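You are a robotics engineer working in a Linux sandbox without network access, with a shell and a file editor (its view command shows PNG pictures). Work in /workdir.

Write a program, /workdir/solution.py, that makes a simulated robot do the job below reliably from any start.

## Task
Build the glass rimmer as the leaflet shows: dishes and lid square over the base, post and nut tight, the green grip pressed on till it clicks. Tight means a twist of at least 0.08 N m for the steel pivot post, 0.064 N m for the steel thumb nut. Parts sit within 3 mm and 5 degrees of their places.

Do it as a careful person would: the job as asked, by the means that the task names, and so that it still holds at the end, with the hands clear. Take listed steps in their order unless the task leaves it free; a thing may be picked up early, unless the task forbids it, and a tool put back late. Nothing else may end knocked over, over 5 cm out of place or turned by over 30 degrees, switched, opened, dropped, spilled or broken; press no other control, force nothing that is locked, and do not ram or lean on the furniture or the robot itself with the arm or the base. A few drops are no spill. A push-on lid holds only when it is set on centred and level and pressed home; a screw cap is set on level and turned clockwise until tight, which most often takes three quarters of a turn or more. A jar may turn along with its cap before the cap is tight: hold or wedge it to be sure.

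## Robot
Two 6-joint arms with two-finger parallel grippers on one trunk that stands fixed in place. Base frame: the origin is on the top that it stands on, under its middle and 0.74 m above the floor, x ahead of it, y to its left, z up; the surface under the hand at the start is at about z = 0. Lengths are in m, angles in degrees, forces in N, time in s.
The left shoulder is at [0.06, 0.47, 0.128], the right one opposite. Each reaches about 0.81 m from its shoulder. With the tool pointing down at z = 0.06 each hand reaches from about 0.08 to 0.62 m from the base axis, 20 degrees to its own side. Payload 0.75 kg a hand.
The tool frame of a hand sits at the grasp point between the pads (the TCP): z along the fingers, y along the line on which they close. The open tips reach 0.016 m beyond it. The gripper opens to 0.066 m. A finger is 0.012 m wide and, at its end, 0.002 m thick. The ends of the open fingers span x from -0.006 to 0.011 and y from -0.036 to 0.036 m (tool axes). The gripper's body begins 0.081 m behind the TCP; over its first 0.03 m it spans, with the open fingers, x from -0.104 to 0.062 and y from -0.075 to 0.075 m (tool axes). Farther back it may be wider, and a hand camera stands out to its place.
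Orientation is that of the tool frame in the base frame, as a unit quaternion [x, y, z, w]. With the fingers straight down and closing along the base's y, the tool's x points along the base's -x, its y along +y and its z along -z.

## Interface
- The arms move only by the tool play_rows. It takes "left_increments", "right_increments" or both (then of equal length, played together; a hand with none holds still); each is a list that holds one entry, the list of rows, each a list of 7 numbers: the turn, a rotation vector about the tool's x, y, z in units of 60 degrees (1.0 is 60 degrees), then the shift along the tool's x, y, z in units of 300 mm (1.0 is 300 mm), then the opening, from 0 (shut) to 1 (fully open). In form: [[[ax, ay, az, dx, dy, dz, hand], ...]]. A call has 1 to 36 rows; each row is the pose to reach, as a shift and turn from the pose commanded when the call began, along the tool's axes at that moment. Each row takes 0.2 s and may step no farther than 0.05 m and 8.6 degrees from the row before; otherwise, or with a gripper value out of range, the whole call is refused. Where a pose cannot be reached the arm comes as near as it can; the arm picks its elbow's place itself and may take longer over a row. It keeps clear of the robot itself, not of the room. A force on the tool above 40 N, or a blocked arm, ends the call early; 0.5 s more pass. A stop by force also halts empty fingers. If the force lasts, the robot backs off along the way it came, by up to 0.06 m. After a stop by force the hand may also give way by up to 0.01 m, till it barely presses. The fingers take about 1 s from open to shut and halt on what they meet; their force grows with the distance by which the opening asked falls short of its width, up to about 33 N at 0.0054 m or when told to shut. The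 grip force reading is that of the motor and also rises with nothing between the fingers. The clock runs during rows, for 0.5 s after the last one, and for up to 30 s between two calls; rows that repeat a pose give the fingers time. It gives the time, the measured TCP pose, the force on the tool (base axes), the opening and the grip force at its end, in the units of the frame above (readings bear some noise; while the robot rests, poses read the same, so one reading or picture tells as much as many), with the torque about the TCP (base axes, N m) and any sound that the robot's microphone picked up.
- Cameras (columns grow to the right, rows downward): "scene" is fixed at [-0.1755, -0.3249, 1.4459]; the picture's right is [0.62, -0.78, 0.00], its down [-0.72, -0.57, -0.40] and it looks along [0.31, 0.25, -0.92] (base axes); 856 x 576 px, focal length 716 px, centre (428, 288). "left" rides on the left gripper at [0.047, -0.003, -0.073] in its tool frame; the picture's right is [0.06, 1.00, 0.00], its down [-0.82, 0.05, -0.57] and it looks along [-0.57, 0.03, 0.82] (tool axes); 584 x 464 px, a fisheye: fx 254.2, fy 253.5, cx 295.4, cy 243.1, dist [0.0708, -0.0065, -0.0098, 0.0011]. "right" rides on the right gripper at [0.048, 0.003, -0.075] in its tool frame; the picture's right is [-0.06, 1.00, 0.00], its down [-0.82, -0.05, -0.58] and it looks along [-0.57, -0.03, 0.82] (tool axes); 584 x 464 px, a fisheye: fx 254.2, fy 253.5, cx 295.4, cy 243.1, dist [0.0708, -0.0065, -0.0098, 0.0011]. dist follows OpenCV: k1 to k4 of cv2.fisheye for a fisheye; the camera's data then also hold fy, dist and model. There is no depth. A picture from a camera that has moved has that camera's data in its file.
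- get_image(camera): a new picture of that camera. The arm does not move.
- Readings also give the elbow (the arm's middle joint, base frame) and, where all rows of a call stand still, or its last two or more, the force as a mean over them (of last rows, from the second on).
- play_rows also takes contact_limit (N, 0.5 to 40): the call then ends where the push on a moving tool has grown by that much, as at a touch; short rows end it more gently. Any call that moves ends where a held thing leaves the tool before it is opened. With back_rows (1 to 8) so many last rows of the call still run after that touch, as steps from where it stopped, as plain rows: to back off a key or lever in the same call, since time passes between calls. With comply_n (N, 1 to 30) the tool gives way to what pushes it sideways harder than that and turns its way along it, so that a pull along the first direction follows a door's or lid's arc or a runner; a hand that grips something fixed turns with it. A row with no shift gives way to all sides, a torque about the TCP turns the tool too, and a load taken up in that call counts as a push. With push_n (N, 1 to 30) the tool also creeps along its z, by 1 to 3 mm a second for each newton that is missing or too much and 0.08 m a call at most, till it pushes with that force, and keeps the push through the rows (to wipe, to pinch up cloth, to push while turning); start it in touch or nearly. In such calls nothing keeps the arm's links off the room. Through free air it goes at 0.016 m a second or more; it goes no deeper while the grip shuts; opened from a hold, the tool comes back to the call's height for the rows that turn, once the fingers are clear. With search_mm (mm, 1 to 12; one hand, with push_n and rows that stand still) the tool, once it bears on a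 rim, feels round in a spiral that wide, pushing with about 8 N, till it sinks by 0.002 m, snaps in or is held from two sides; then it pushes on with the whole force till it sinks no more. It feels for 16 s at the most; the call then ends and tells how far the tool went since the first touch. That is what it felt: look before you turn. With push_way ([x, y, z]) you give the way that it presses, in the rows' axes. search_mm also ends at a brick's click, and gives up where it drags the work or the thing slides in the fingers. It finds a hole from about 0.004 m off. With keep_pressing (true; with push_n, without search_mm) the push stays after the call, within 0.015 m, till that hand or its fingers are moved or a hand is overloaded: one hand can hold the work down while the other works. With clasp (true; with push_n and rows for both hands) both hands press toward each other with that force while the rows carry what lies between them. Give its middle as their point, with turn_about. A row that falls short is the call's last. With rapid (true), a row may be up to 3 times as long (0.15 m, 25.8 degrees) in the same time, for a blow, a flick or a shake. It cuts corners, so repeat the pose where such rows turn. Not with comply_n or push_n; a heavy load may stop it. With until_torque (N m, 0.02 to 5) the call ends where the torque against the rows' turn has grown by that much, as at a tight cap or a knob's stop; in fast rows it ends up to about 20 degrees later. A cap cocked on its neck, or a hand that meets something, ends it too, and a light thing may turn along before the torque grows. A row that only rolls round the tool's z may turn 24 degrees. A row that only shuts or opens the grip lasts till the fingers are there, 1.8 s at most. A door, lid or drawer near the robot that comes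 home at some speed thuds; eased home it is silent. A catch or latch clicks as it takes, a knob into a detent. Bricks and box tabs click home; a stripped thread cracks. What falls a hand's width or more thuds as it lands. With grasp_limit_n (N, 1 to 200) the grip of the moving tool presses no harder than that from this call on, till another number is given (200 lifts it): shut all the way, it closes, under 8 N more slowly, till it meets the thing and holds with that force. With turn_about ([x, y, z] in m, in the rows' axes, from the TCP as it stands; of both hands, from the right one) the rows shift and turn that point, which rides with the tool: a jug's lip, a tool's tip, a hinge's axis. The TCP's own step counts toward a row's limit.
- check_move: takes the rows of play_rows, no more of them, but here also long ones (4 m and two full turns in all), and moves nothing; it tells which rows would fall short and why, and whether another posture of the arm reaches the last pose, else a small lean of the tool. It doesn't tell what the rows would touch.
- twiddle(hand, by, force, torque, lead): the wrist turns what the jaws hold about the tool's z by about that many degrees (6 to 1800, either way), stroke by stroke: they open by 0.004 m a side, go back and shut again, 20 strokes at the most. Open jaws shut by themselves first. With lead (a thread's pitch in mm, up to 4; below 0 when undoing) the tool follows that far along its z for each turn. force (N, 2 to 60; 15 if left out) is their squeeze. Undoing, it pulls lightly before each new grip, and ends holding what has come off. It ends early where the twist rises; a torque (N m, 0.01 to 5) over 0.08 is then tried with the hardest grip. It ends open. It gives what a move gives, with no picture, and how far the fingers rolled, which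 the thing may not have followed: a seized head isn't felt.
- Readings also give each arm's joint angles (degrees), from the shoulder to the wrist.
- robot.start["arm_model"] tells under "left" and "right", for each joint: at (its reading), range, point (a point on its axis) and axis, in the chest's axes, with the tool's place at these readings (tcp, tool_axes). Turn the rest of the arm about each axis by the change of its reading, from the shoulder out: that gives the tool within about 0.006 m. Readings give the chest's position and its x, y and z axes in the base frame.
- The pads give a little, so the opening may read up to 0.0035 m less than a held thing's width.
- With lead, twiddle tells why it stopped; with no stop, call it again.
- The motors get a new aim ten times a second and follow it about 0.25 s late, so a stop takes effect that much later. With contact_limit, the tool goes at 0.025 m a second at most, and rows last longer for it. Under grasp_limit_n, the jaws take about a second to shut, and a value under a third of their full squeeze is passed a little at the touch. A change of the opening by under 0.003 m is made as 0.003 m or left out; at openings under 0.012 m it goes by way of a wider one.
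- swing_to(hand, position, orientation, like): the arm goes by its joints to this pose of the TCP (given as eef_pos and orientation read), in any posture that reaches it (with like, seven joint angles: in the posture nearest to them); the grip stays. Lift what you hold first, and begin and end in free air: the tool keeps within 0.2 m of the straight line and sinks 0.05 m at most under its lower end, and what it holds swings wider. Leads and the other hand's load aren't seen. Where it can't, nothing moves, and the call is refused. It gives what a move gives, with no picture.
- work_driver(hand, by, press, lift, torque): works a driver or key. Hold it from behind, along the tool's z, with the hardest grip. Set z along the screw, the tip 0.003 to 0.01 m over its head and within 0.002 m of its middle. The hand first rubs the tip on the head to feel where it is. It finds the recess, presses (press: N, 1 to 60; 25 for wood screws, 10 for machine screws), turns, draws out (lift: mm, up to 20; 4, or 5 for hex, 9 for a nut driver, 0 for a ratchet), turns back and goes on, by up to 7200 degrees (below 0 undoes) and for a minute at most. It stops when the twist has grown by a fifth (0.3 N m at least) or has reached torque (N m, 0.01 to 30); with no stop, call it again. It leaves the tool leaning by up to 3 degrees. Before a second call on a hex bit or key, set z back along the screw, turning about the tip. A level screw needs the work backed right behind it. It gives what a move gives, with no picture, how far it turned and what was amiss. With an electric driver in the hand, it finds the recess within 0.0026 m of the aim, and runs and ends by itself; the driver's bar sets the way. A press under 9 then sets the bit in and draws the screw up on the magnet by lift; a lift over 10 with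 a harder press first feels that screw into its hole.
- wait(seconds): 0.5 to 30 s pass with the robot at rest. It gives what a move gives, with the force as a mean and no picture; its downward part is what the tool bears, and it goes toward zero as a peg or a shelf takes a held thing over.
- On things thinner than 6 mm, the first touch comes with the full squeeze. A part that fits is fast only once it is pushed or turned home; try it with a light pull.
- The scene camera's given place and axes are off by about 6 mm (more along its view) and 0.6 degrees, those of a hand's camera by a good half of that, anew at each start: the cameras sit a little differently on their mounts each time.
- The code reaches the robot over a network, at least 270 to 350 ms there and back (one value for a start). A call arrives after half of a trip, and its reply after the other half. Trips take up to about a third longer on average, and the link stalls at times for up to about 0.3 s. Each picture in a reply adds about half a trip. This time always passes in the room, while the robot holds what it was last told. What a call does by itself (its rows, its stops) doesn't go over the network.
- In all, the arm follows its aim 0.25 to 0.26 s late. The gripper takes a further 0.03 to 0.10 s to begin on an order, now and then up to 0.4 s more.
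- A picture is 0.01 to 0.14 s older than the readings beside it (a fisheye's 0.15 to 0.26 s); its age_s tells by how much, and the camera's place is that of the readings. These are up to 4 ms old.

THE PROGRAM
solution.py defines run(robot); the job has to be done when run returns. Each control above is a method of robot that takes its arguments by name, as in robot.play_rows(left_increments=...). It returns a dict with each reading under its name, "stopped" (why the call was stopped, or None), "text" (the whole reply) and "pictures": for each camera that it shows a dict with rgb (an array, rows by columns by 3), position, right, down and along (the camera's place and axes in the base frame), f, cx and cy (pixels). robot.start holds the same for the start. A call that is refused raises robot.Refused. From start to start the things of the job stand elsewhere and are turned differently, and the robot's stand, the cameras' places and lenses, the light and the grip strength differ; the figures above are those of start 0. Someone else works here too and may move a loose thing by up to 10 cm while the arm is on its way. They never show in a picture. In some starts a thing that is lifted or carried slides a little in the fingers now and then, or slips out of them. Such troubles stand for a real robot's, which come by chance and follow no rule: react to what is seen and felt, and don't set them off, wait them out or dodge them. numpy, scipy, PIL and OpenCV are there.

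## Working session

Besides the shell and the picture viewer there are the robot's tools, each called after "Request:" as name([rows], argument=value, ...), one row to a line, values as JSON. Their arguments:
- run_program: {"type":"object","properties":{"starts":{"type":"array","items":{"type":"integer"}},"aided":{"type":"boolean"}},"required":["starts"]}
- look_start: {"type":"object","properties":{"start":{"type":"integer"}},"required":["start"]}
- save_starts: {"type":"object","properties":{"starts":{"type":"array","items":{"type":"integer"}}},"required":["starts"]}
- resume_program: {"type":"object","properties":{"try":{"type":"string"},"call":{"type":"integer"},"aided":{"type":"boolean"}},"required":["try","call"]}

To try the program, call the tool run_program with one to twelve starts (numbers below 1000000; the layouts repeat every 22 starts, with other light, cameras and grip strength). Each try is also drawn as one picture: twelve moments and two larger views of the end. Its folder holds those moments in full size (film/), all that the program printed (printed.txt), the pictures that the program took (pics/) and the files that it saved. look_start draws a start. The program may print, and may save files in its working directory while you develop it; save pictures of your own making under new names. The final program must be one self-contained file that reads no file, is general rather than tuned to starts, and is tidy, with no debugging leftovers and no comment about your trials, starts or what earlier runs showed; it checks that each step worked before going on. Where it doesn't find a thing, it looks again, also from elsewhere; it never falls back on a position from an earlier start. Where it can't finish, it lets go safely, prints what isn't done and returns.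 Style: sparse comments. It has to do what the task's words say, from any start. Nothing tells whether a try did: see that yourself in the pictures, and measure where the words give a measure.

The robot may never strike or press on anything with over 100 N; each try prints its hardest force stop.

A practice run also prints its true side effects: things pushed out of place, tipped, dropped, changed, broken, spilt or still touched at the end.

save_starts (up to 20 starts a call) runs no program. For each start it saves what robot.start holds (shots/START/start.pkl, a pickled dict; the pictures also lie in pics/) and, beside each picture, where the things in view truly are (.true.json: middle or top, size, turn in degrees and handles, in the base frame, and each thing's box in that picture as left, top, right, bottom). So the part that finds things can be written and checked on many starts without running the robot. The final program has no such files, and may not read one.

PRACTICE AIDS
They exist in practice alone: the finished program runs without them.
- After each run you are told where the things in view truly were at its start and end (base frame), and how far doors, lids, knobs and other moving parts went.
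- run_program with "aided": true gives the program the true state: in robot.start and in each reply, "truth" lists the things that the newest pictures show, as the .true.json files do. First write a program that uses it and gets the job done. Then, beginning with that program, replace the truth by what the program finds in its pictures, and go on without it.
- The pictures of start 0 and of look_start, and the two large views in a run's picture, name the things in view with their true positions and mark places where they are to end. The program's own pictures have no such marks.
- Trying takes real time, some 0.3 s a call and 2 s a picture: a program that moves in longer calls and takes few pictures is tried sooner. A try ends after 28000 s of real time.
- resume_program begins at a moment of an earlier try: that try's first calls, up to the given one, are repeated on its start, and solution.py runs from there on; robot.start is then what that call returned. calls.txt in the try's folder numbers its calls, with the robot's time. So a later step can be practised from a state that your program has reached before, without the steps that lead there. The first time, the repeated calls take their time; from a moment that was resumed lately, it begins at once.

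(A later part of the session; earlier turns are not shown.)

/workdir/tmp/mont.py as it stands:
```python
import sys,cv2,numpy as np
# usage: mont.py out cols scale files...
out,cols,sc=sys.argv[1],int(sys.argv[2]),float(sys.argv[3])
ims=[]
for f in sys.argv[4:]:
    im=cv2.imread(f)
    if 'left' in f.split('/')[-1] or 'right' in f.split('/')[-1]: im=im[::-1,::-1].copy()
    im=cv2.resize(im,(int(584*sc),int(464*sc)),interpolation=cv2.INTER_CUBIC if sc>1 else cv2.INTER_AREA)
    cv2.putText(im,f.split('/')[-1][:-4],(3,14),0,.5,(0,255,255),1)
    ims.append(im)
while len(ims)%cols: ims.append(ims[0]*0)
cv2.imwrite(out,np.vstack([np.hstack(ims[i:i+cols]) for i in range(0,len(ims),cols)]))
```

View /workdir/tmp/a.png

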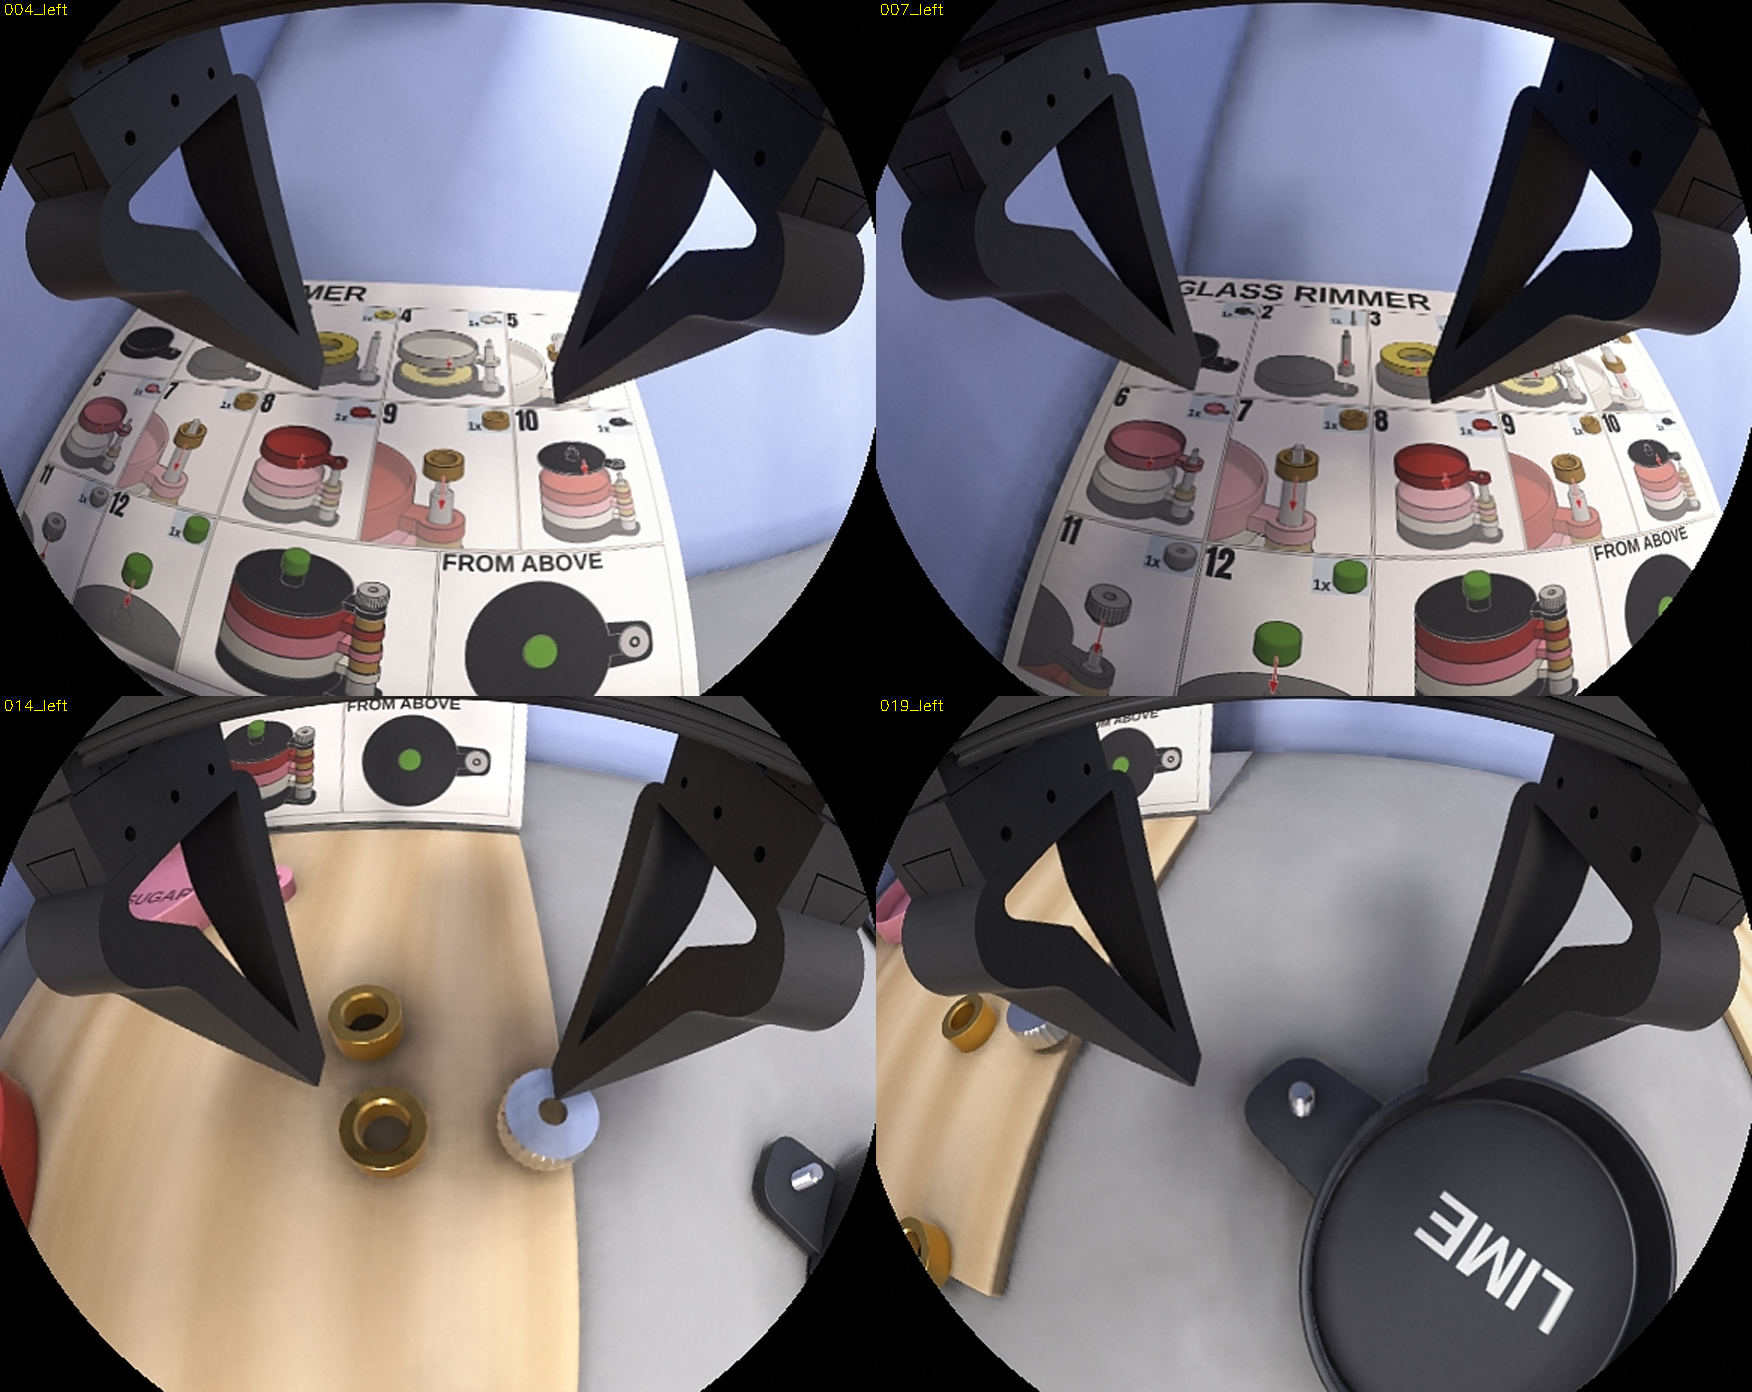

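View /workdir/tmp/b.png

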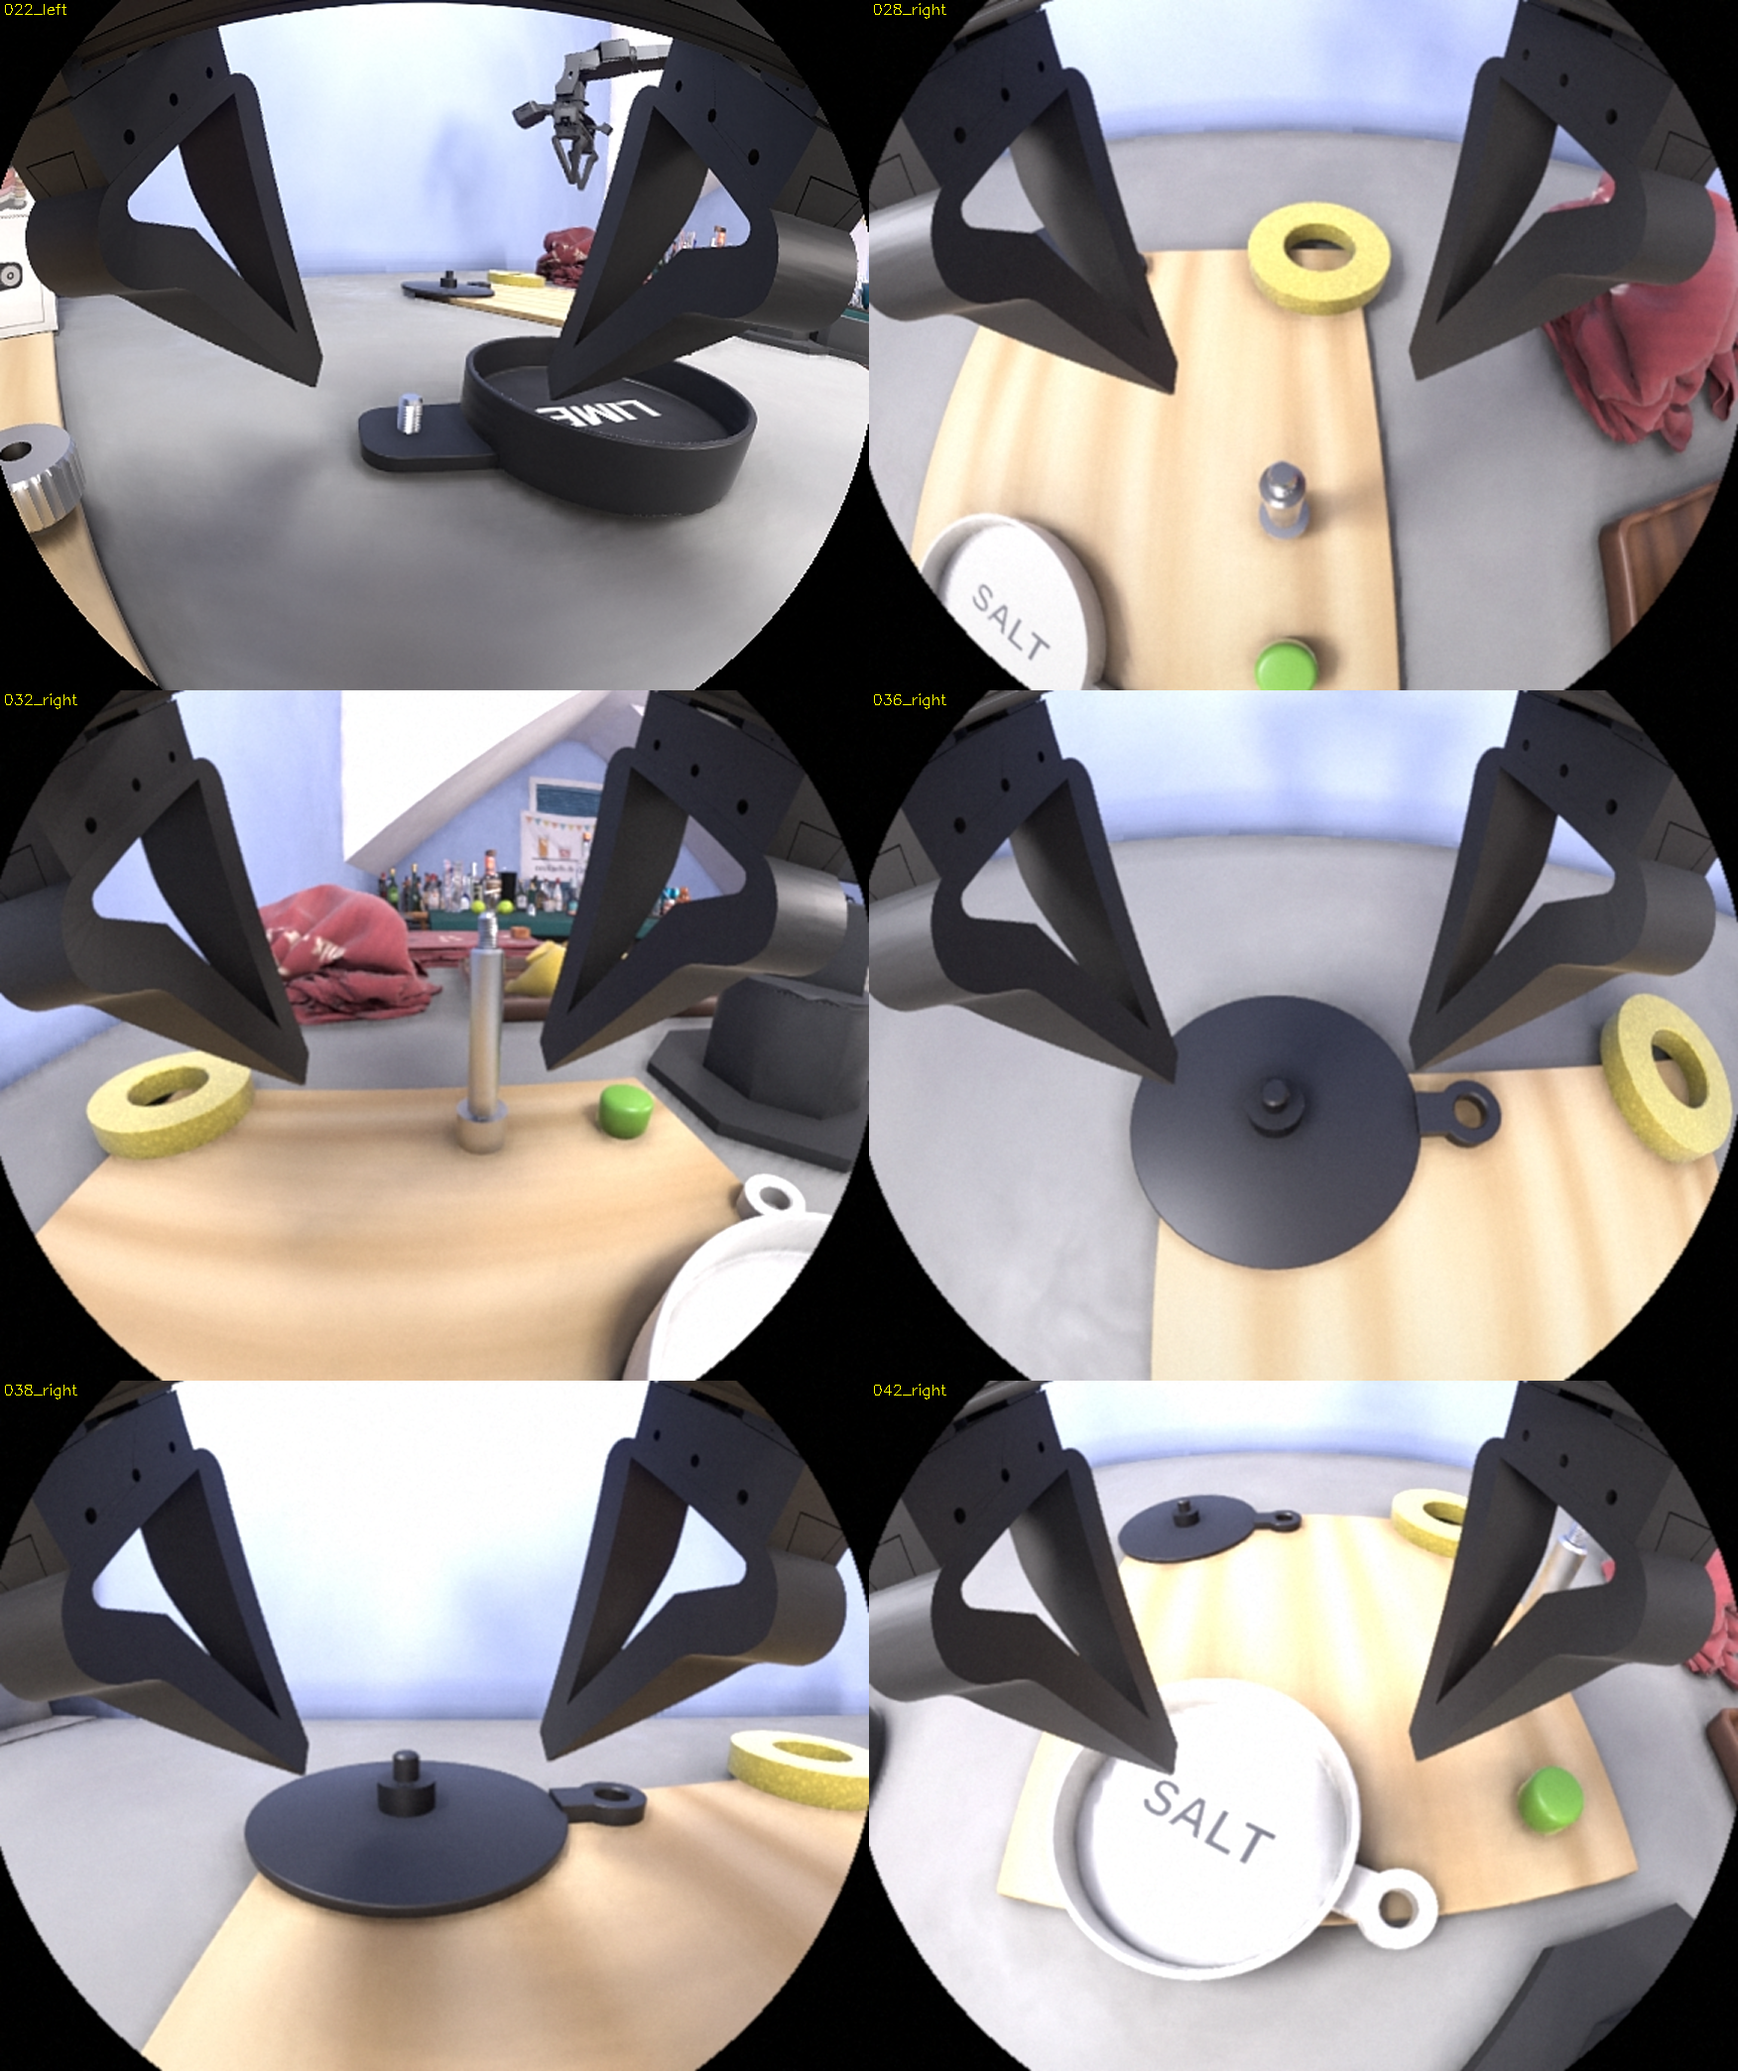

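```bash
cd /workdir
cat > solution.py <<'E'
import numpy as np, pickle, time
from scipy.spatial.transform import Rotation as Rot
LOG=[]
def down(yaw=0,pitch=0):
    return (Rot.from_euler('z',yaw,degrees=True)*Rot.from_euler('y',180-pitch,degrees=True)).as_matrix()
def run(robot):
    st={'r':robot.start}
    def pose(h):
        r=st['r']; return np.array(r[h+'_eef_pos']),Rot.from_quat(r[h+'_orientation']).as_matrix()
    def rows(h,rr,tag):
        r=robot.play_rows(**{h+'_increments':[[[float(x) for x in q] for q in rr]]}); st['r']=r
        LOG.append((tag,h,rr,{k:v for k,v in r.items() if k not in('pictures','truth')}))
        return r
    def move(h,p,R,g=1,tag='move'):
        p0,R0=pose(h)
        d=R0.T@(np.array(p)-p0); w=Rot.from_matrix(R0.T@R).as_rotvec(degrees=True)
        n=int(max(np.linalg.norm(d)/.03,np.linalg.norm(w)/7))+1
        rows(h,[[*(w*k/n/60),*(d*k/n/.3),g] for k in range(1,n+1)],tag)
    def show(h,tag,p0):
        r=st['r'];p,R=pose(h)
        print(tag,r['clock'],np.round((p-p0)*1000,1),np.round(Rot.from_matrix(R@down().T).as_rotvec(degrees=True),1),r[h+'_joint angles'],r[h+'_force'],r[h+'_wrist_torque'])
    h='left'
    p0=np.array([.22,0,.13])
    move(h,p0,down()); show(h,'arr',p0)
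    for i in range(4):
        st['r']=robot.wait(seconds=.5); show(h,'wait',p0)
    for ax in range(3):
        for sg in (1,-1,-1,1):
            for i in range(4):
                d=np.zeros(3);d[ax]=sg*.002
                rows(h,[[0,0,0,*(down().T@d/.3),1]]*2,'step'); show(h,f'ax{ax} {sg*2:+d}',p0)
    for i in range(3):
        st['r']=robot.wait(seconds=2); show(h,'wait',p0)
    pickle.dump(LOG,open('log.pkl','wb'))
E
```

```text
(no output)
```

Request:
run_program(starts=[1])

```text
start 1: the program ran to its end; ended at 75 s after 56 calls; force stops 0; side effects: none; picture: runs/005_start1/film.png
truly, at the start (base frame, m): black rimmer base middle [0.237, 0.028, 0.013], turned 51.0 degrees; yellow sponge ring middle [0.48, -0.46, 0.018], turned 131.0 degrees; white salt dish middle [0.215, -0.302, 0.02], turned -116.0 degrees; brass spacer middle [0.294, 0.234, 0.015], turned -99.0 degrees; pink sugar dish middle [0.421, 0.382, 0.02], turned -89.0 degrees; brass spacer middle [0.335, 0.247, 0.015], turned -176.0 degrees; red spice dish middle [0.225, 0.451, 0.02], turned 106.0 degrees; brass spacer middle [0.193, 0.207, 0.015], turned -9.0 degrees; black rimmer lid middle [0.472, -0.251, 0.022], turned -91.0 degrees; steel pivot post middle [0.299, -0.435, 0.062], turned -180.0 degrees; steel thumb nut middle [0.299, 0.185, 0.018], turned -99.0 degrees; green lid grip middle [0.224, -0.436, 0.019], turned -180.0 degrees; right rimmer board middle [0.338, -0.34, 0.011], turned -90.0 degrees; red t-shirt middle [0.429, -0.732, 0.042], its own corners (two of the hem, then the upper outer ends) [[0.306, -0.734, 0.004], [0.444, -0.712, 0.001], [0.337, -0.858, 0.002], [0.356, -0.67, 0.001]], the middle of its top edge [0.558, -0.762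, 0.004], 13% lying open; left rimmer board middle [0.344, 0.325, 0.005], turned -89.0 degrees; yellow glass cloth middle [0.124, -0.73, 0.028], its own corners [[0.156, -0.822, 0.008], [0.029, -0.761, 0.011], [0.025, -0.785, 0.007], [0.213, -0.728, 0.007]], 29% lying open
truly, at the end (base frame, m): black rimmer base middle [0.237, 0.028, 0.013], turned 51.0 degrees; yellow sponge ring middle [0.48, -0.46, 0.018], turned 131.0 degrees; white salt dish middle [0.215, -0.302, 0.02], turned -116.0 degrees; brass spacer middle [0.294, 0.234, 0.015], turned -99.0 degrees; pink sugar dish middle [0.421, 0.382, 0.02], turned -89.0 degrees; brass spacer middle [0.335, 0.247, 0.015], turned -176.0 degrees; red spice dish middle [0.225, 0.451, 0.02], turned 106.0 degrees; brass spacer middle [0.193, 0.207, 0.015], turned -9.0 degrees; black rimmer lid middle [0.472, -0.251, 0.022], turned -91.0 degrees; steel pivot post middle [0.299, -0.435, 0.062], turned -180.0 degrees; steel thumb nut middle [0.299, 0.185, 0.018], turned -99.0 degrees; green lid grip middle [0.224, -0.436, 0.019], turned -180.0 degrees; right rimmer board middle [0.338, -0.34, 0.011], turned -90.0 degrees; red t-shirt middle [0.429, -0.732, 0.042], its own corners (two of the hem, then the upper outer ends) [[0.306, -0.734, 0.004], [0.444, -0.712, 0.001], [0.337, -0.858, 0.002], [0.356, -0.67, 0.001]], the middle of its top edge [0.558, -0.762, 0.004], 13% lying open; left rimmer board middle [0.344, 0.325, 0.005], turned -89.0 degrees; yellow glass cloth middle [0.124, -0.73, 0.028], its own corners [[0.156, -0.822, 0.008], [0.029, -0.761, 0.011], [0.025, -0.785, 0.007], [0.213, -0.728, 0.007]], 29% lying open
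   -0.9 -10.5] [ 1.4 -0.1  0.2] [71.3, 30.7, 0.0, 66.3, -0.5, 84.3, 71.5] [5.1, -14.6, 0.4] [0.07, 0.03, 0.02]
ax2 +2 48.4 [ 0.8 -0.3 -8.7] [ 1.4 -0.1  0.2] [71.3, 30.5, 0.0, 66.3, -0.5, 84.5, 71.5] [4.3, -10.1, -1.6] [-0.15, -0.01, 0.01]
ax2 +2 49.7 [ 0.4  0.7 -8.6] [1.7 0.  0.2] [71.3, 30.5, 0.0, 66.3, -0.5, 84.9, 71.5] [0.7, -2.1, -3.1] [-0.09, -0.01, 0.0]
ax2 +2 50.9 [ 0.1  1.6 -8.2] [1.8 0.  0.2] [71.3, 30.4, 0.0, 66.3, -0.5, 85.1, 71.5] [0.0, -1.7, -3.9] [-0.09, -0.03, 0.0]
ax2 +2 52.1 [ 0.3  1.5 -5. ] [1.9 0.  0.2] [71.3, 30.4, 0.0, 65.7, -0.5, 85.7, 71.5] [0.5, -0.8, -5.4] [-0.14, -0.02, -0.03]
ax2 -2 53.4 [ 0.4  0.9 -4.9] [1.7 0.  0.2] [71.3, 30.4, 0.0, 65.7, -0.5, 85.5, 71.5] [2.1, -6.4, -1.7] [0.11, 0.02, 0.03]
ax2 -2 54.6 [ 0.9 -0.6 -4.7] [ 1.3 -0.2  0.2] [71.3, 30.4, 0.0, 65.7, -0.5, 85.1, 71.5] [3.3, -11.1, 0.7] [0.09, 0.06, 0.04]
ax2 -2 55.8 [ 1.2 -1.2 -4.9] [ 1.  -0.2  0.2] [71.3, 30.3, 0.0, 65.7, -0.5, 84.8, 71.5] [3.9, -11.7, 1.1] [0.17, 0.03, 0.02]
ax2 -2 57.0 [ 1.2 -1.1 -6.5] [ 1.  -0.2  0.2] [71.3, 30.3, 0.0, 66.1, -0.5, 84.5, 71.5] [3.9, -11.5, 1.9] [0.12, 0.07, 0.02]
ax2 -2 58.3 [ 1.  -0.5 -8.7] [ 1.1 -0.2  0.2] [71.3, 30.3, 0.0, 66.6, -0.5, 84.1, 71.5] [3.5, -12.1, 1.1] [0.09, 0.04, 0.0]
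ax2 -2 59.5 [ 1.2 -1.2 -9. ] [ 0.9 -0.2  0.2] [71.3, 30.3, 0.0, 66.7, -0.5, 83.8, 71.5] [3.2, -11.3, 1.2] [0.09, 0.02, -0.01]
ax2 -2 60.7 [  1.2  -0.6 -11. ] [ 0.9 -0.2  0.2] [71.3, 30.3, 0.0, 67.1, -0.5, 83.4, 71.5] [2.3, -7.4, 1.9] [0.14, 0.01, -0.05]
ax2 -2 61.9 [  1.4  -1.1 -11.1] [ 0.7 -0.3  0.2] [71.3, 30.2, 0.0, 67.1, -0.5, 83.2, 71.5] [2.4, -6.9, 2.2] [0.12, 0.04, 0.0]
ax2 +2 63.1 [  1.3  -0.8 -11.1] [ 0.8 -0.3  0.2] [71.3, 30.2, 0.0, 67.1, -0.5, 83.3, 71.5] [2.0, -5.1, -1.1] [-0.13, -0.04, 0.03]
ax2 +2 64.4 [  1.1  -0.1 -11. ] [ 0.9 -0.3  0.2] [71.3, 30.2, 0.0, 67.2, -0.5, 83.5, 71.5] [1.0, -2.8, -1.8] [-0.12, -0.05, 0.06]
ax2 +2 65.6 [  0.7   1.  -10.8] [ 1.3 -0.1  0.2] [71.3, 30.2, 0.0, 67.1, -0.5, 83.8, 71.5] [-0.6, -0.1, -3.2] [-0.09, -0.03, 0.02]
ax2 +2 66.8 [ 0.6  1.  -8.5] [ 1.3 -0.1  0.2] [71.3, 30.2, 0.0, 66.7, -0.5, 84.3, 71.5] [-0.9, 1.0, -3.1] [-0.13, -0.05, 0.02]
wait 69.6 [ 0.6  0.8 -7.8] [ 1.3 -0.2  0.2] [71.3, 30.2, 0.0, 66.7, -0.5, 84.3, 71.5] [-0.1, 0.4, -2.9] [-0.08, 0.01, 0.01]
wait 72.4 [ 0.6  0.5 -7.2] [ 1.1 -0.2  0.2] [71.3, 30.1, 0.0, 66.6, -0.5, 84.3, 71.5] [-0.8, 0.1, -2.5] [-0.08, -0.01, 0.0]
wait 75.2 [ 0.7  0.4 -6.7] [ 1.1 -0.2  0.2] [71.3, 30.1, 0.0, 66.6, -0.5, 84.3, 71.5] [0.3, -1.3, -1.7] [-0.06, 0.0, 0.01]
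```

```bash
cd /workdir; head -37 runs/005_start1/printed.txt
```

```text
arr 2.8 [ 1.4  2.2 -3.6] [ 0.5 -0.5  0.1] [71.2, 29.1, 0.0, 67.5, -0.5, 83.7, 71.3] [-4.4, 12.5, -2.0] [-0.02, 0.05, -0.11]
wait 4.1 [ 1.8  1.2 -3.2] [ 0.5 -0.5  0.1] [71.2, 29.4, 0.0, 67.0, -0.5, 83.9, 71.3] [-4.0, 11.9, -2.7] [-0.09, 0.0, -0.11]
wait 5.4 [ 1.7  1.  -3.1] [ 0.5 -0.5  0.1] [71.2, 29.4, 0.0, 67.0, -0.5, 83.9, 71.3] [-3.1, 12.1, -1.7] [-0.14, 0.01, -0.11]
wait 6.8 [ 1.7  0.9 -3.1] [ 0.5 -0.5  0.1] [71.2, 29.4, 0.0, 66.9, -0.5, 83.9, 71.3] [-4.0, 10.1, -1.9] [-0.11, 0.02, -0.09]
wait 8.1 [ 1.7  0.7 -3.1] [ 0.3 -0.5  0.1] [71.2, 29.5, 0.0, 66.9, -0.5, 83.9, 71.3] [-2.7, 8.9, -1.8] [-0.07, 0.02, -0.1]
ax0 +2 9.3 [ 2.   0.1 -2.3] [ 0.5 -0.5  0.1] [71.2, 29.6, 0.0, 66.5, -0.5, 84.3, 71.3] [-3.3, 9.5, -1.3] [-0.07, 0.01, -0.02]
ax0 +2 10.5 [ 2.1  0.1 -1.5] [ 0.5 -0.5  0.1] [71.2, 29.6, 0.0, 66.4, -0.5, 84.4, 71.3] [-4.6, 11.7, -2.4] [-0.12, -0.01, 0.14]
ax0 +2 11.7 [ 3.2 -0.7 -1.4] [ 0.5 -0.5  0.1] [71.1, 29.8, 0.0, 66.0, -0.5, 84.5, 71.2] [-5.0, 12.4, -2.8] [-0.15, -0.01, 0.16]
ax0 +2 13.0 [ 5.6 -0.  -1.7] [ 0.5 -0.5  0.1] [70.8, 29.9, 0.0, 65.9, -0.5, 84.5, 70.9] [-5.4, 11.6, -2.9] [-0.13, -0.03, 0.15]
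ax0 -2 14.2 [ 5.9 -0.1 -1.7] [ 0.5 -0.5  0.1] [70.8, 29.9, 0.0, 65.9, -0.5, 84.5, 70.9] [-1.2, -0.3, 1.8] [0.09, 0.05, -0.01]
ax0 -2 15.4 [ 5.9 -0.1 -1.8] [ 0.5 -0.5  0.1] [70.8, 29.9, 0.0, 65.9, -0.5, 84.5, 70.9] [0.3, -0.5, 0.4] [-0.03, 0.02, -0.07]
ax0 -2 16.6 [ 5.8 -0.  -1.9] [ 0.5 -0.5  0.1] [70.8, 29.9, 0.0, 65.9, -0.5, 84.5, 70.9] [1.7, -4.2, 2.2] [0.07, 0.05, -0.14]
ax0 -2 17.9 [ 4.2 -0.4 -2.2] [ 0.5 -0.5  0.2] [70.9, 29.9, 0.0, 66.1, -0.5, 84.5, 71.1] [3.6, -6.9, 3.2] [0.12, 0.07, -0.13]
ax0 -2 19.1 [ 1.9 -0.7 -2.7] [ 0.6 -0.3  0.2] [71.2, 29.9, 0.0, 66.2, -0.5, 84.4, 71.4] [4.1, -7.0, 2.1] [0.09, 0.09, -0.12]
ax0 -2 20.3 [ 0.6 -1.  -3.6] [ 0.7 -0.3  0.2] [71.4, 29.9, 0.0, 66.3, -0.5, 84.4, 71.6] [3.5, -8.7, 1.8] [0.1, 0.06, -0.13]
ax0 -2 21.5 [-2.  -0.2 -5.7] [ 0.9 -0.2  0.2] [71.6, 29.9, 0.0, 66.8, -0.5, 84.2, 71.9] [4.5, -10.6, 1.9] [0.1, 0.04, -0.14]
ax0 -2 22.8 [-3.2 -0.4 -6.2] [ 1.  -0.2  0.3] [71.8, 29.8, 0.0, 66.9, -0.5, 84.2, 72.0] [5.2, -11.2, 0.8] [0.12, 0.07, -0.09]
ax0 +2 24.0 [-3.3 -0.4 -6.1] [ 1.  -0.2  0.3] [71.8, 29.8, 0.0, 66.9, -0.5, 84.1, 72.0] [0.8, -0.9, -1.6] [0.03, 0.03, -0.05]
ax0 +2 25.2 [-3.3 -0.4 -6. ] [ 1.  -0.2  0.3] [71.8, 29.8, 0.0, 66.9, -0.5, 84.2, 72.0] [-0.1, 2.0, -3.0] [-0.11, 0.0, 0.01]
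ax0 +2 26.4 [-3.3 -0.3 -5.8] [ 1.  -0.2  0.3] [71.8, 29.8, 0.0, 66.9, -0.5, 84.2, 72.0] [-2.4, 5.7, -3.9] [-0.17, -0.02, 0.11]
ax0 +2 27.7 [-2.2 -0.1 -5.4] [ 1.  -0.2  0.2] [71.6, 29.8, 0.0, 66.8, -0.5, 84.3, 71.9] [-3.4, 7.1, -3.9] [-0.15, 0.0, 0.13]
ax1 +2 28.9 [-1.6 -0.4 -5.4] [ 0.8 -0.3  0.2] [71.6, 29.8, 0.0, 66.8, -0.5, 84.1, 71.8] [2.9, -10.1, 1.9] [0.12, 0.04, 0.13]
ax1 +2 30.1 [-1.2  1.7 -8.5] [ 1.3 -0.2  0.2] [71.5, 29.8, 0.0, 67.4, -0.5, 83.9, 71.7] [3.2, -14.0, 0.8] [0.09, 0.02, 0.12]
ax1 +2 31.3 [ -0.6   3.5 -10.2] [ 1.3 -0.1  0.2] [71.3, 29.6, 0.0, 68.1, -0.5, 83.5, 71.5] [3.8, -14.4, 0.6] [0.13, 0.05, 0.11]
ax1 +2 32.5 [-1.   5.5 -9.5] [ 1.3 -0.1  0.2] [71.3, 29.1, 0.0, 68.7, -0.5, 83.3, 71.5] [2.9, -14.5, 0.7] [0.13, 0.07, 0.16]
ax1 -2 33.8 [-1.   5.8 -9.3] [ 1.3 -0.1  0.2] [71.3, 29.1, 0.0, 68.7, -0.5, 83.4, 71.5] [0.5, -4.8, -2.7] [-0.11, -0.03, 0.1]
ax1 -2 35.0 [-0.7  5.3 -8.1] [ 1.3 -0.1  0.2] [71.3, 29.1, 0.0, 68.5, -0.5, 83.6, 71.5] [-1.5, 5.2, -3.8] [-0.11, -0.04, 0.07]
ax1 -2 36.2 [-0.1  3.4 -3.4] [ 0.8 -0.3  0.2] [71.3, 29.1, 0.0, 67.6, -0.5, 84.0, 71.5] [-3.9, 9.2, -4.0] [-0.1, 0.01, 0.04]
ax1 -2 37.4 [ 0.8  1.2 -0.3] [ 0.5 -0.5  0.2] [71.3, 29.2, 0.0, 66.7, -0.5, 84.4, 71.5] [-3.6, 11.8, -3.0] [-0.05, -0.05, 0.0]
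ax1 -2 38.6 [ 1.1 -0.5 -1.1] [ 0.5 -0.5  0.2] [71.3, 29.7, 0.0, 66.2, -0.5, 84.5, 71.5] [-4.3, 11.6, -3.0] [-0.12, 0.0, 0.0]
ax1 -2 39.9 [ 1.8 -2.1 -0.9] [ 0.5 -0.5  0.2] [71.3, 30.0, 0.0, 65.6, -0.5, 84.7, 71.5] [-3.5, 12.5, -3.7] [-0.14, -0.02, -0.12]
ax1 -2 41.1 [ 2.1 -4.  -1.3] [ 0.5 -0.5  0.2] [71.3, 30.5, 0.0, 64.9, -0.5, 85.0, 71.5] [-3.9, 12.4, -3.2] [-0.12, 0.02, -0.07]
ax1 -2 42.3 [ 2.6 -5.7 -2. ] [ 0.5 -0.5  0.2] [71.3, 30.9, 0.0, 64.3, -0.5, 85.2, 71.5] [-4.2, 12.4, -3.0] [-0.1, -0.02, -0.1]
ax1 +2 43.5 [ 2.5 -5.7 -2. ] [ 0.5 -0.5  0.2] [71.3, 30.9, 0.0, 64.2, -0.5, 85.2, 71.5] [-0.7, 4.9, -0.6] [0.02, 0.04, -0.09]
ax1 +2 44.7 [ 2.4 -5.2 -3.5] [ 0.6 -0.5  0.2] [71.3, 30.9, 0.0, 64.5, -0.5, 85.0, 71.5] [3.3, -7.4, 2.6] [0.11, 0.03, -0.03]
ax1 +2 46.0 [ 1.8 -2.7 -8.5] [ 1.1 -0.2  0.2] [71.3, 30.9, 0.0, 65.5, -0.5, 84.6, 71.5] [4.3, -14.0, 1.5] [0.09, 0.06, -0.03]
ax1 +2 47.2 [  1.   -0.9 -10.5] [ 1.4 -0.1  0.2] [71.3, 30.7, 0.0, 66.3, -0.5, 84.3, 71.5] [5.1, -14.6, 0.4] [0.07, 0.03, 0.02]
```

```bash
cd /workdir; cat > tmp/kin0.py <<'E'
import numpy as np,pickle
from scipy.spatial.transform import Rotation as Rot
np.set_printoptions(precision=3,suppress=True,linewidth=170)
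J6=[0,1,3,4,5,6]
class Kin:
    def __init__(s,start,h):
        m=start['arm_model'][h]
        s.q0=np.radians(np.array(m['at'])[J6]); s.pt=np.array(m['point'])[J6]+start['chest position']; s.ax=np.array(m['axis'])[J6]
        s.ax/=np.linalg.norm(s.ax,axis=1)[:,None]
        s.T0=np.eye(4); s.T0[:3,3]=np.array(m['tcp'])+start['chest position']; s.T0[:3,:3]=Rot.from_matrix(np.array(m['tool_axes']).T).as_matrix()
    def fk(s,q):
        R=np.eye(3);t=np.zeros(3);A=[];P=[]
        for i in range(6):
            A.append(R@s.ax[i]);P.append(R@s.pt[i]+t)
            r=Rot.from_rotvec(s.ax[i]*(q[i]-s.q0[i])).as_matrix()
            t=t+R@(s.pt[i]-r@s.pt[i]);R=R@r
        T=np.eye(4);T[:3,:3]=R@s.T0[:3,:3];T[:3,3]=R@s.T0[:3,3]+t
        A=np.array(A);J=np.vstack([np.cross(A,T[:3,3]-np.array(P)).T,A.T])
        return T,J
    def ik(s,T,q):
        for i in range(20):
            F,J=s.fk(q);e=np.r_[T[:3,3]-F[:3,3],Rot.from_matrix(T[:3,:3]@F[:3,:3].T).as_rotvec()]
            q=q+np.linalg.solve(J.T@J+1e-8*np.eye(6),J.T@e)
            if np.abs(e).max()<1e-7:break
        return q
def pose(r,h):
    T=np.eye(4);T[:3,3]=r[h+'_eef_pos'];T[:3,:3]=Rot.from_quat(r[h+'_orientation']).as_matrix();return T
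if __name__=='__main__':
    st=pickle.load(open('shots/1/start.pkl','rb'));h='left'
    k=Kin(st,h);L=pickle.load(open('runs/005_start1/log.pkl','rb'))
    print(k.fk(np.zeros(6))[0], Kin(st,'right').fk(np.zeros(6))[0])
    C=pose(st,h);X=[];Y=[]
    for tag,_,rr,r in L:
        D=np.eye(4);D[:3,:3]=Rot.from_rotvec(np.array(rr[-1][:3])*60,degrees=True).as_matrix();D[:3,3]=np.array(rr[-1][3:6])*.3
        C=C@D
        qr=np.radians(np.array(r[h+'_joint angles'])[J6]);T=pose(r,h)
        F,J=k.fk(qr);q=k.ik(T,qr);c=k.ik(C,qr)
        tau=-J.T@np.r_[r[h+'_force'],r[h+'_wrist_torque']]
        X.append(np.degrees(c-q));Y.append(tau)
        print(np.round((F[:3,3]-T[:3,3])*1000,1),np.round(np.degrees(c-q),2),np.round(tau,2))
    X=np.array(X);Y=np.array(Y)
    for j in range(6):
        p=np.polyfit(np.radians(X[:,j]),Y[:,j],1);print(j,p,np.std(Y[:,j]-np.polyval(p,np.radians(X[:,j]))))
E
python3 tmp/kin0.py | cut -c1-130
```

```text
[[ 1.     0.001 -0.001  0.12 ]
 [-0.001  1.     0.     0.47 ]
 [ 0.001 -0.     1.     0.928]
 [ 0.     0.     0.     1.   ]] [[ 1.    -0.001 -0.001  0.12 ]
 [ 0.001  1.    -0.    -0.47 ]
 [ 0.001  0.     1.     0.928]
 [ 0.     0.     0.     1.   ]]
[-0.2 -0.4  0.6] [ 0.    0.05 -0.78  0.59  0.44 -0.18] [-0.15 -1.   -3.7  -0.07 -2.64  0.11]
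[-0.2 -0.2  0.1] [-0.23 -0.26 -0.01  0.58 -0.02 -0.41] [-0.03 -0.58 -2.65 -0.05 -1.94  0.02]
[-0.3 -0.2 -0.2] [-0.44 -0.1  -0.13  0.58 -0.06 -0.61] [-0.13 -1.07 -3.5  -0.17 -2.39 -0.14]
[-0.1 -0.4  0.1] [-0.56 -0.2   0.06  0.58 -0.15 -0.74] [-0.17 -1.24 -3.76 -0.2  -2.52 -0.16]
[ 0.1 -0.6  0. ] [-0.49 -0.08 -0.2   0.59 -0.01 -0.67] [-0.47 -1.31 -3.66 -0.29 -2.41 -0.15]
[-0.2 -0.5  0. ] [-0.25 -0.28  0.13  0.59 -0.14 -0.42] [-0.62  0.8   0.41 -0.26 -0.13  0.01]
[-0.2 -0.5  0.1] [-0.03 -0.43  0.37  0.59 -0.22 -0.2 ] [-0.01  0.22  0.27  0.    0.14  0.07]
[-0.1 -0.6  0.2] [ 0.18 -0.55  0.55  0.59 -0.28  0.01] [-0.04  1.01  1.61  0.04  0.82  0.14]
[ 0.4  0.3 -0.5] [ 0.21 -0.67  0.7   0.59 -0.31 -0.08] [0.43 1.46 2.59 0.22 1.4  0.13]
[ 0.2 -0.2 -0.5] [ 0.2  -0.84  0.88  0.51 -0.47 -0.09] [0.68 0.94 2.35 0.29 1.47 0.12]
[-0.3 -0.1 -0.1] [ 0.25 -1.06  1.07  0.55 -0.55 -0.04] [0.12 0.8  2.59 0.1  1.75 0.13]
[ 0.3 -0.2 -0.6] [ 0.23 -1.1   0.72  0.51 -0.43 -0.06] [0.3  0.88 3.15 0.2  2.18 0.14]
[-0.3 -0.1  0.2] [ 0.3  -1.29  0.95  0.54 -0.57 -0.11] [0.6  0.31 2.98 0.27 2.31 0.09]
[-0.1 -0.5  0.1] [ 0.07 -1.14  0.72  0.54 -0.49 -0.34] [ 0.19 -0.83 -0.25  0.08  0.19  0.05]
[-0.2 -0.1  0. ] [-0.15 -1.    0.51  0.54 -0.42 -0.56] [ 0.28 -1.39 -1.23  0.06 -0.27 -0.01]
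[-0.2 -0.2 -0.2] [-0.37 -0.83  0.26  0.54 -0.34 -0.77] [-0.13 -1.79 -2.43 -0.15 -1.05 -0.11]
[ 0.3  0.1 -0.1] [-0.46 -0.71  0.14  0.54 -0.34 -0.75] [-0.34 -1.82 -2.84 -0.27 -1.41 -0.13]
[-0.  -0.3 -0.1] [-0.5  -1.04  0.69  0.58 -0.3  -0.79] [-0.11  0.85  2.89 -0.1   1.96 -0.13]
[-0.2 -0.4 -0.1] [-0.47 -1.5   0.85  0.62 -0.47 -0.77] [-0.6   0.4   3.54 -0.28  2.76 -0.12]
[ 0.4 -0.3 -0.3] [-0.37 -1.66  0.78  0.51 -0.28 -0.66] [-0.42  0.28  3.6  -0.22  2.82 -0.11]
[ 0.2 -0.6  0.3] [-0.41 -1.6   0.81  0.51 -0.37 -0.71] [-0.8   0.3   3.59 -0.42  2.78 -0.16]
[ 0.1 -0.6  0.1] [-0.33 -1.12  0.06  0.51 -0.09 -0.62] [-0.43 -1.18  0.45 -0.24  1.06 -0.1 ]
[-0.1 -0.2 -0.1] [-0.24 -0.79 -0.25  0.51 -0.11 -0.53] [ 0.2  -1.78 -2.29  0.03 -0.95 -0.07]
[-0.  -0.5 -0.1] [-0.19 -0.29 -0.18  0.58 -0.18 -0.49] [-0.31 -1.9  -3.43 -0.2  -1.89 -0.04]
[-0.2 -0.5  0.6] [-0.1  -0.04 -0.    0.58 -0.25 -0.39] [ 0.21 -1.4  -3.67  0.1  -2.4  -0.  ]
[ 0.1 -0.4 -0.4] [-0.06 -0.01 -0.19  0.58 -0.08 -0.35] [-0.15 -1.37 -3.63 -0.12 -2.35 -0.  ]
[-0.1 -0.4 -0.1] [ 0.03  0.03 -0.22  0.58 -0.09 -0.25] [ 0.25 -1.69 -3.93  0.11 -2.45  0.12]
[ 0.2 -0.1 -0.4] [ 0.07  0.02 -0.29  0.58 -0.02 -0.21] [ 0.09 -1.49 -3.81 -0.   -2.48  0.07]
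[ 0.2 -0.  -0.1] [ 0.13  0.04 -0.45  0.58  0.12 -0.15] [-0.08 -1.41 -3.76 -0.01 -2.51  0.1 ]
[ 0.4 -0.4  0.4] [ 0.05 -0.4   0.28  0.58 -0.17 -0.23] [ 0.38 -0.33 -1.31  0.16 -1.    0.09]
[ 0.4 -0.4  0.4] [-0.03 -0.84  0.73  0.62 -0.29 -0.32] [0.33 1.2  2.5  0.17 1.49 0.03]
[ 0.1 -0.5  0.2] [-0.06 -1.3   0.54  0.58 -0.25 -0.35] [-0.26  0.74  3.75 -0.1   2.81  0.03]
[ 0.2 -0.2 -0.2] [-0.14 -1.54  0.54  0.55 -0.27 -0.43] [ 0.07  0.26  3.7   0.03  3.01 -0.02]
[ 0.2 -0.1 -0.2] [-0.14 -1.39  0.26  0.55 -0.13 -0.43] [ 0.41 -0.57  2.25  0.13  2.34 -0.01]
[ 0.2  0.2 -0.3] [-0.15 -1.47  0.03  0.55 -0.18 -0.44] [-0.01 -1.43 -0.3  -0.03  0.55 -0.  ]
[ 0.3 -0.1  0.2] [-0.16 -1.37 -0.45  0.58  0.09 -0.45] [-0.27 -1.83 -0.66 -0.12  0.44 -0.  ]
[ 0.2 -0.3  0.1] [-0.16 -1.45 -0.09  0.62 -0.3  -0.45] [ 0.08 -2.53 -1.23  0.01  0.36  0.03]
[ 0.3 -0.4 -0. ] [-0.14 -1.38  0.19  0.55 -0.44 -0.42] [-0.01 -0.93  0.95 -0.    1.24 -0.03]
[ 0.2 -0.2 -0.2] [-0.17 -1.29  0.47  0.62 -0.31 -0.46] [-0.2   0.28  2.78 -0.11  2.2  -0.04]
[ 0.3 -0.6  0.8] [-0.13 -1.23  0.72  0.55 -0.4  -0.42] [-0.03  0.4   3.    0.02  2.29 -0.02]
[ 0.1 -0.1  0.3] [-0.13 -1.2   0.75  0.55 -0.45 -0.42] [ 0.    0.86  3.26 -0.02  2.28 -0.02]
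[ 0.1 -0.1 -0.1] [-0.14 -1.15  0.63  0.58 -0.49 -0.44] [-0.3   0.53  3.19 -0.12  2.41  0.  ]
[ 0.1 -0.  -0.3] [-0.12 -1.1   0.87  0.51 -0.57 -0.41] [-0.33  0.59  3.03 -0.1   2.25  0.01]
[-0.  -0.4 -0.4] [-0.1  -0.97  0.66  0.51 -0.48 -0.39] [-0.16  0.88  2.27  0.01  1.41  0.05]
[ 0.  -0.5  0.6] [-0.11 -0.84  0.81  0.55 -0.51 -0.41] [0.02 1.03 2.26 0.02 1.33 0.  ]
[ 0.  -0.5  0.6] [-0.12 -0.91  0.54  0.59 -0.28 -0.42] [ 0.15 -0.37  1.11  0.04  1.23 -0.03]
[-0.1 -0.1 -0. ] [-0.13 -0.89  0.13  0.62 -0.   -0.44] [ 0.08 -0.74  0.31  0.01  0.73 -0.06]
[ 0.1 -0.7  0.3] [-0.09 -0.98 -0.06  0.51 -0.12 -0.38] [-0.28 -1.49 -0.87 -0.13  0.09 -0.02]
[ 0.1 -0.6  0.1] [-0.1  -0.96 -0.04  0.51 -0.16 -0.39] [-0.24 -1.41 -1.06 -0.11 -0.09 -0.02]
0 [56.165  0.08 ] 0.22956871186799538
1 [-36.091  -0.933] 1.027258888308573
2 [296.331  -1.378] 1.4188663755097615
3 [-9.036  0.052] 0.15182568379784986
4 [-334.458   -1.066] 1.4005317151742727
5 [22.833  0.16 ] 0.025599273268103125
```

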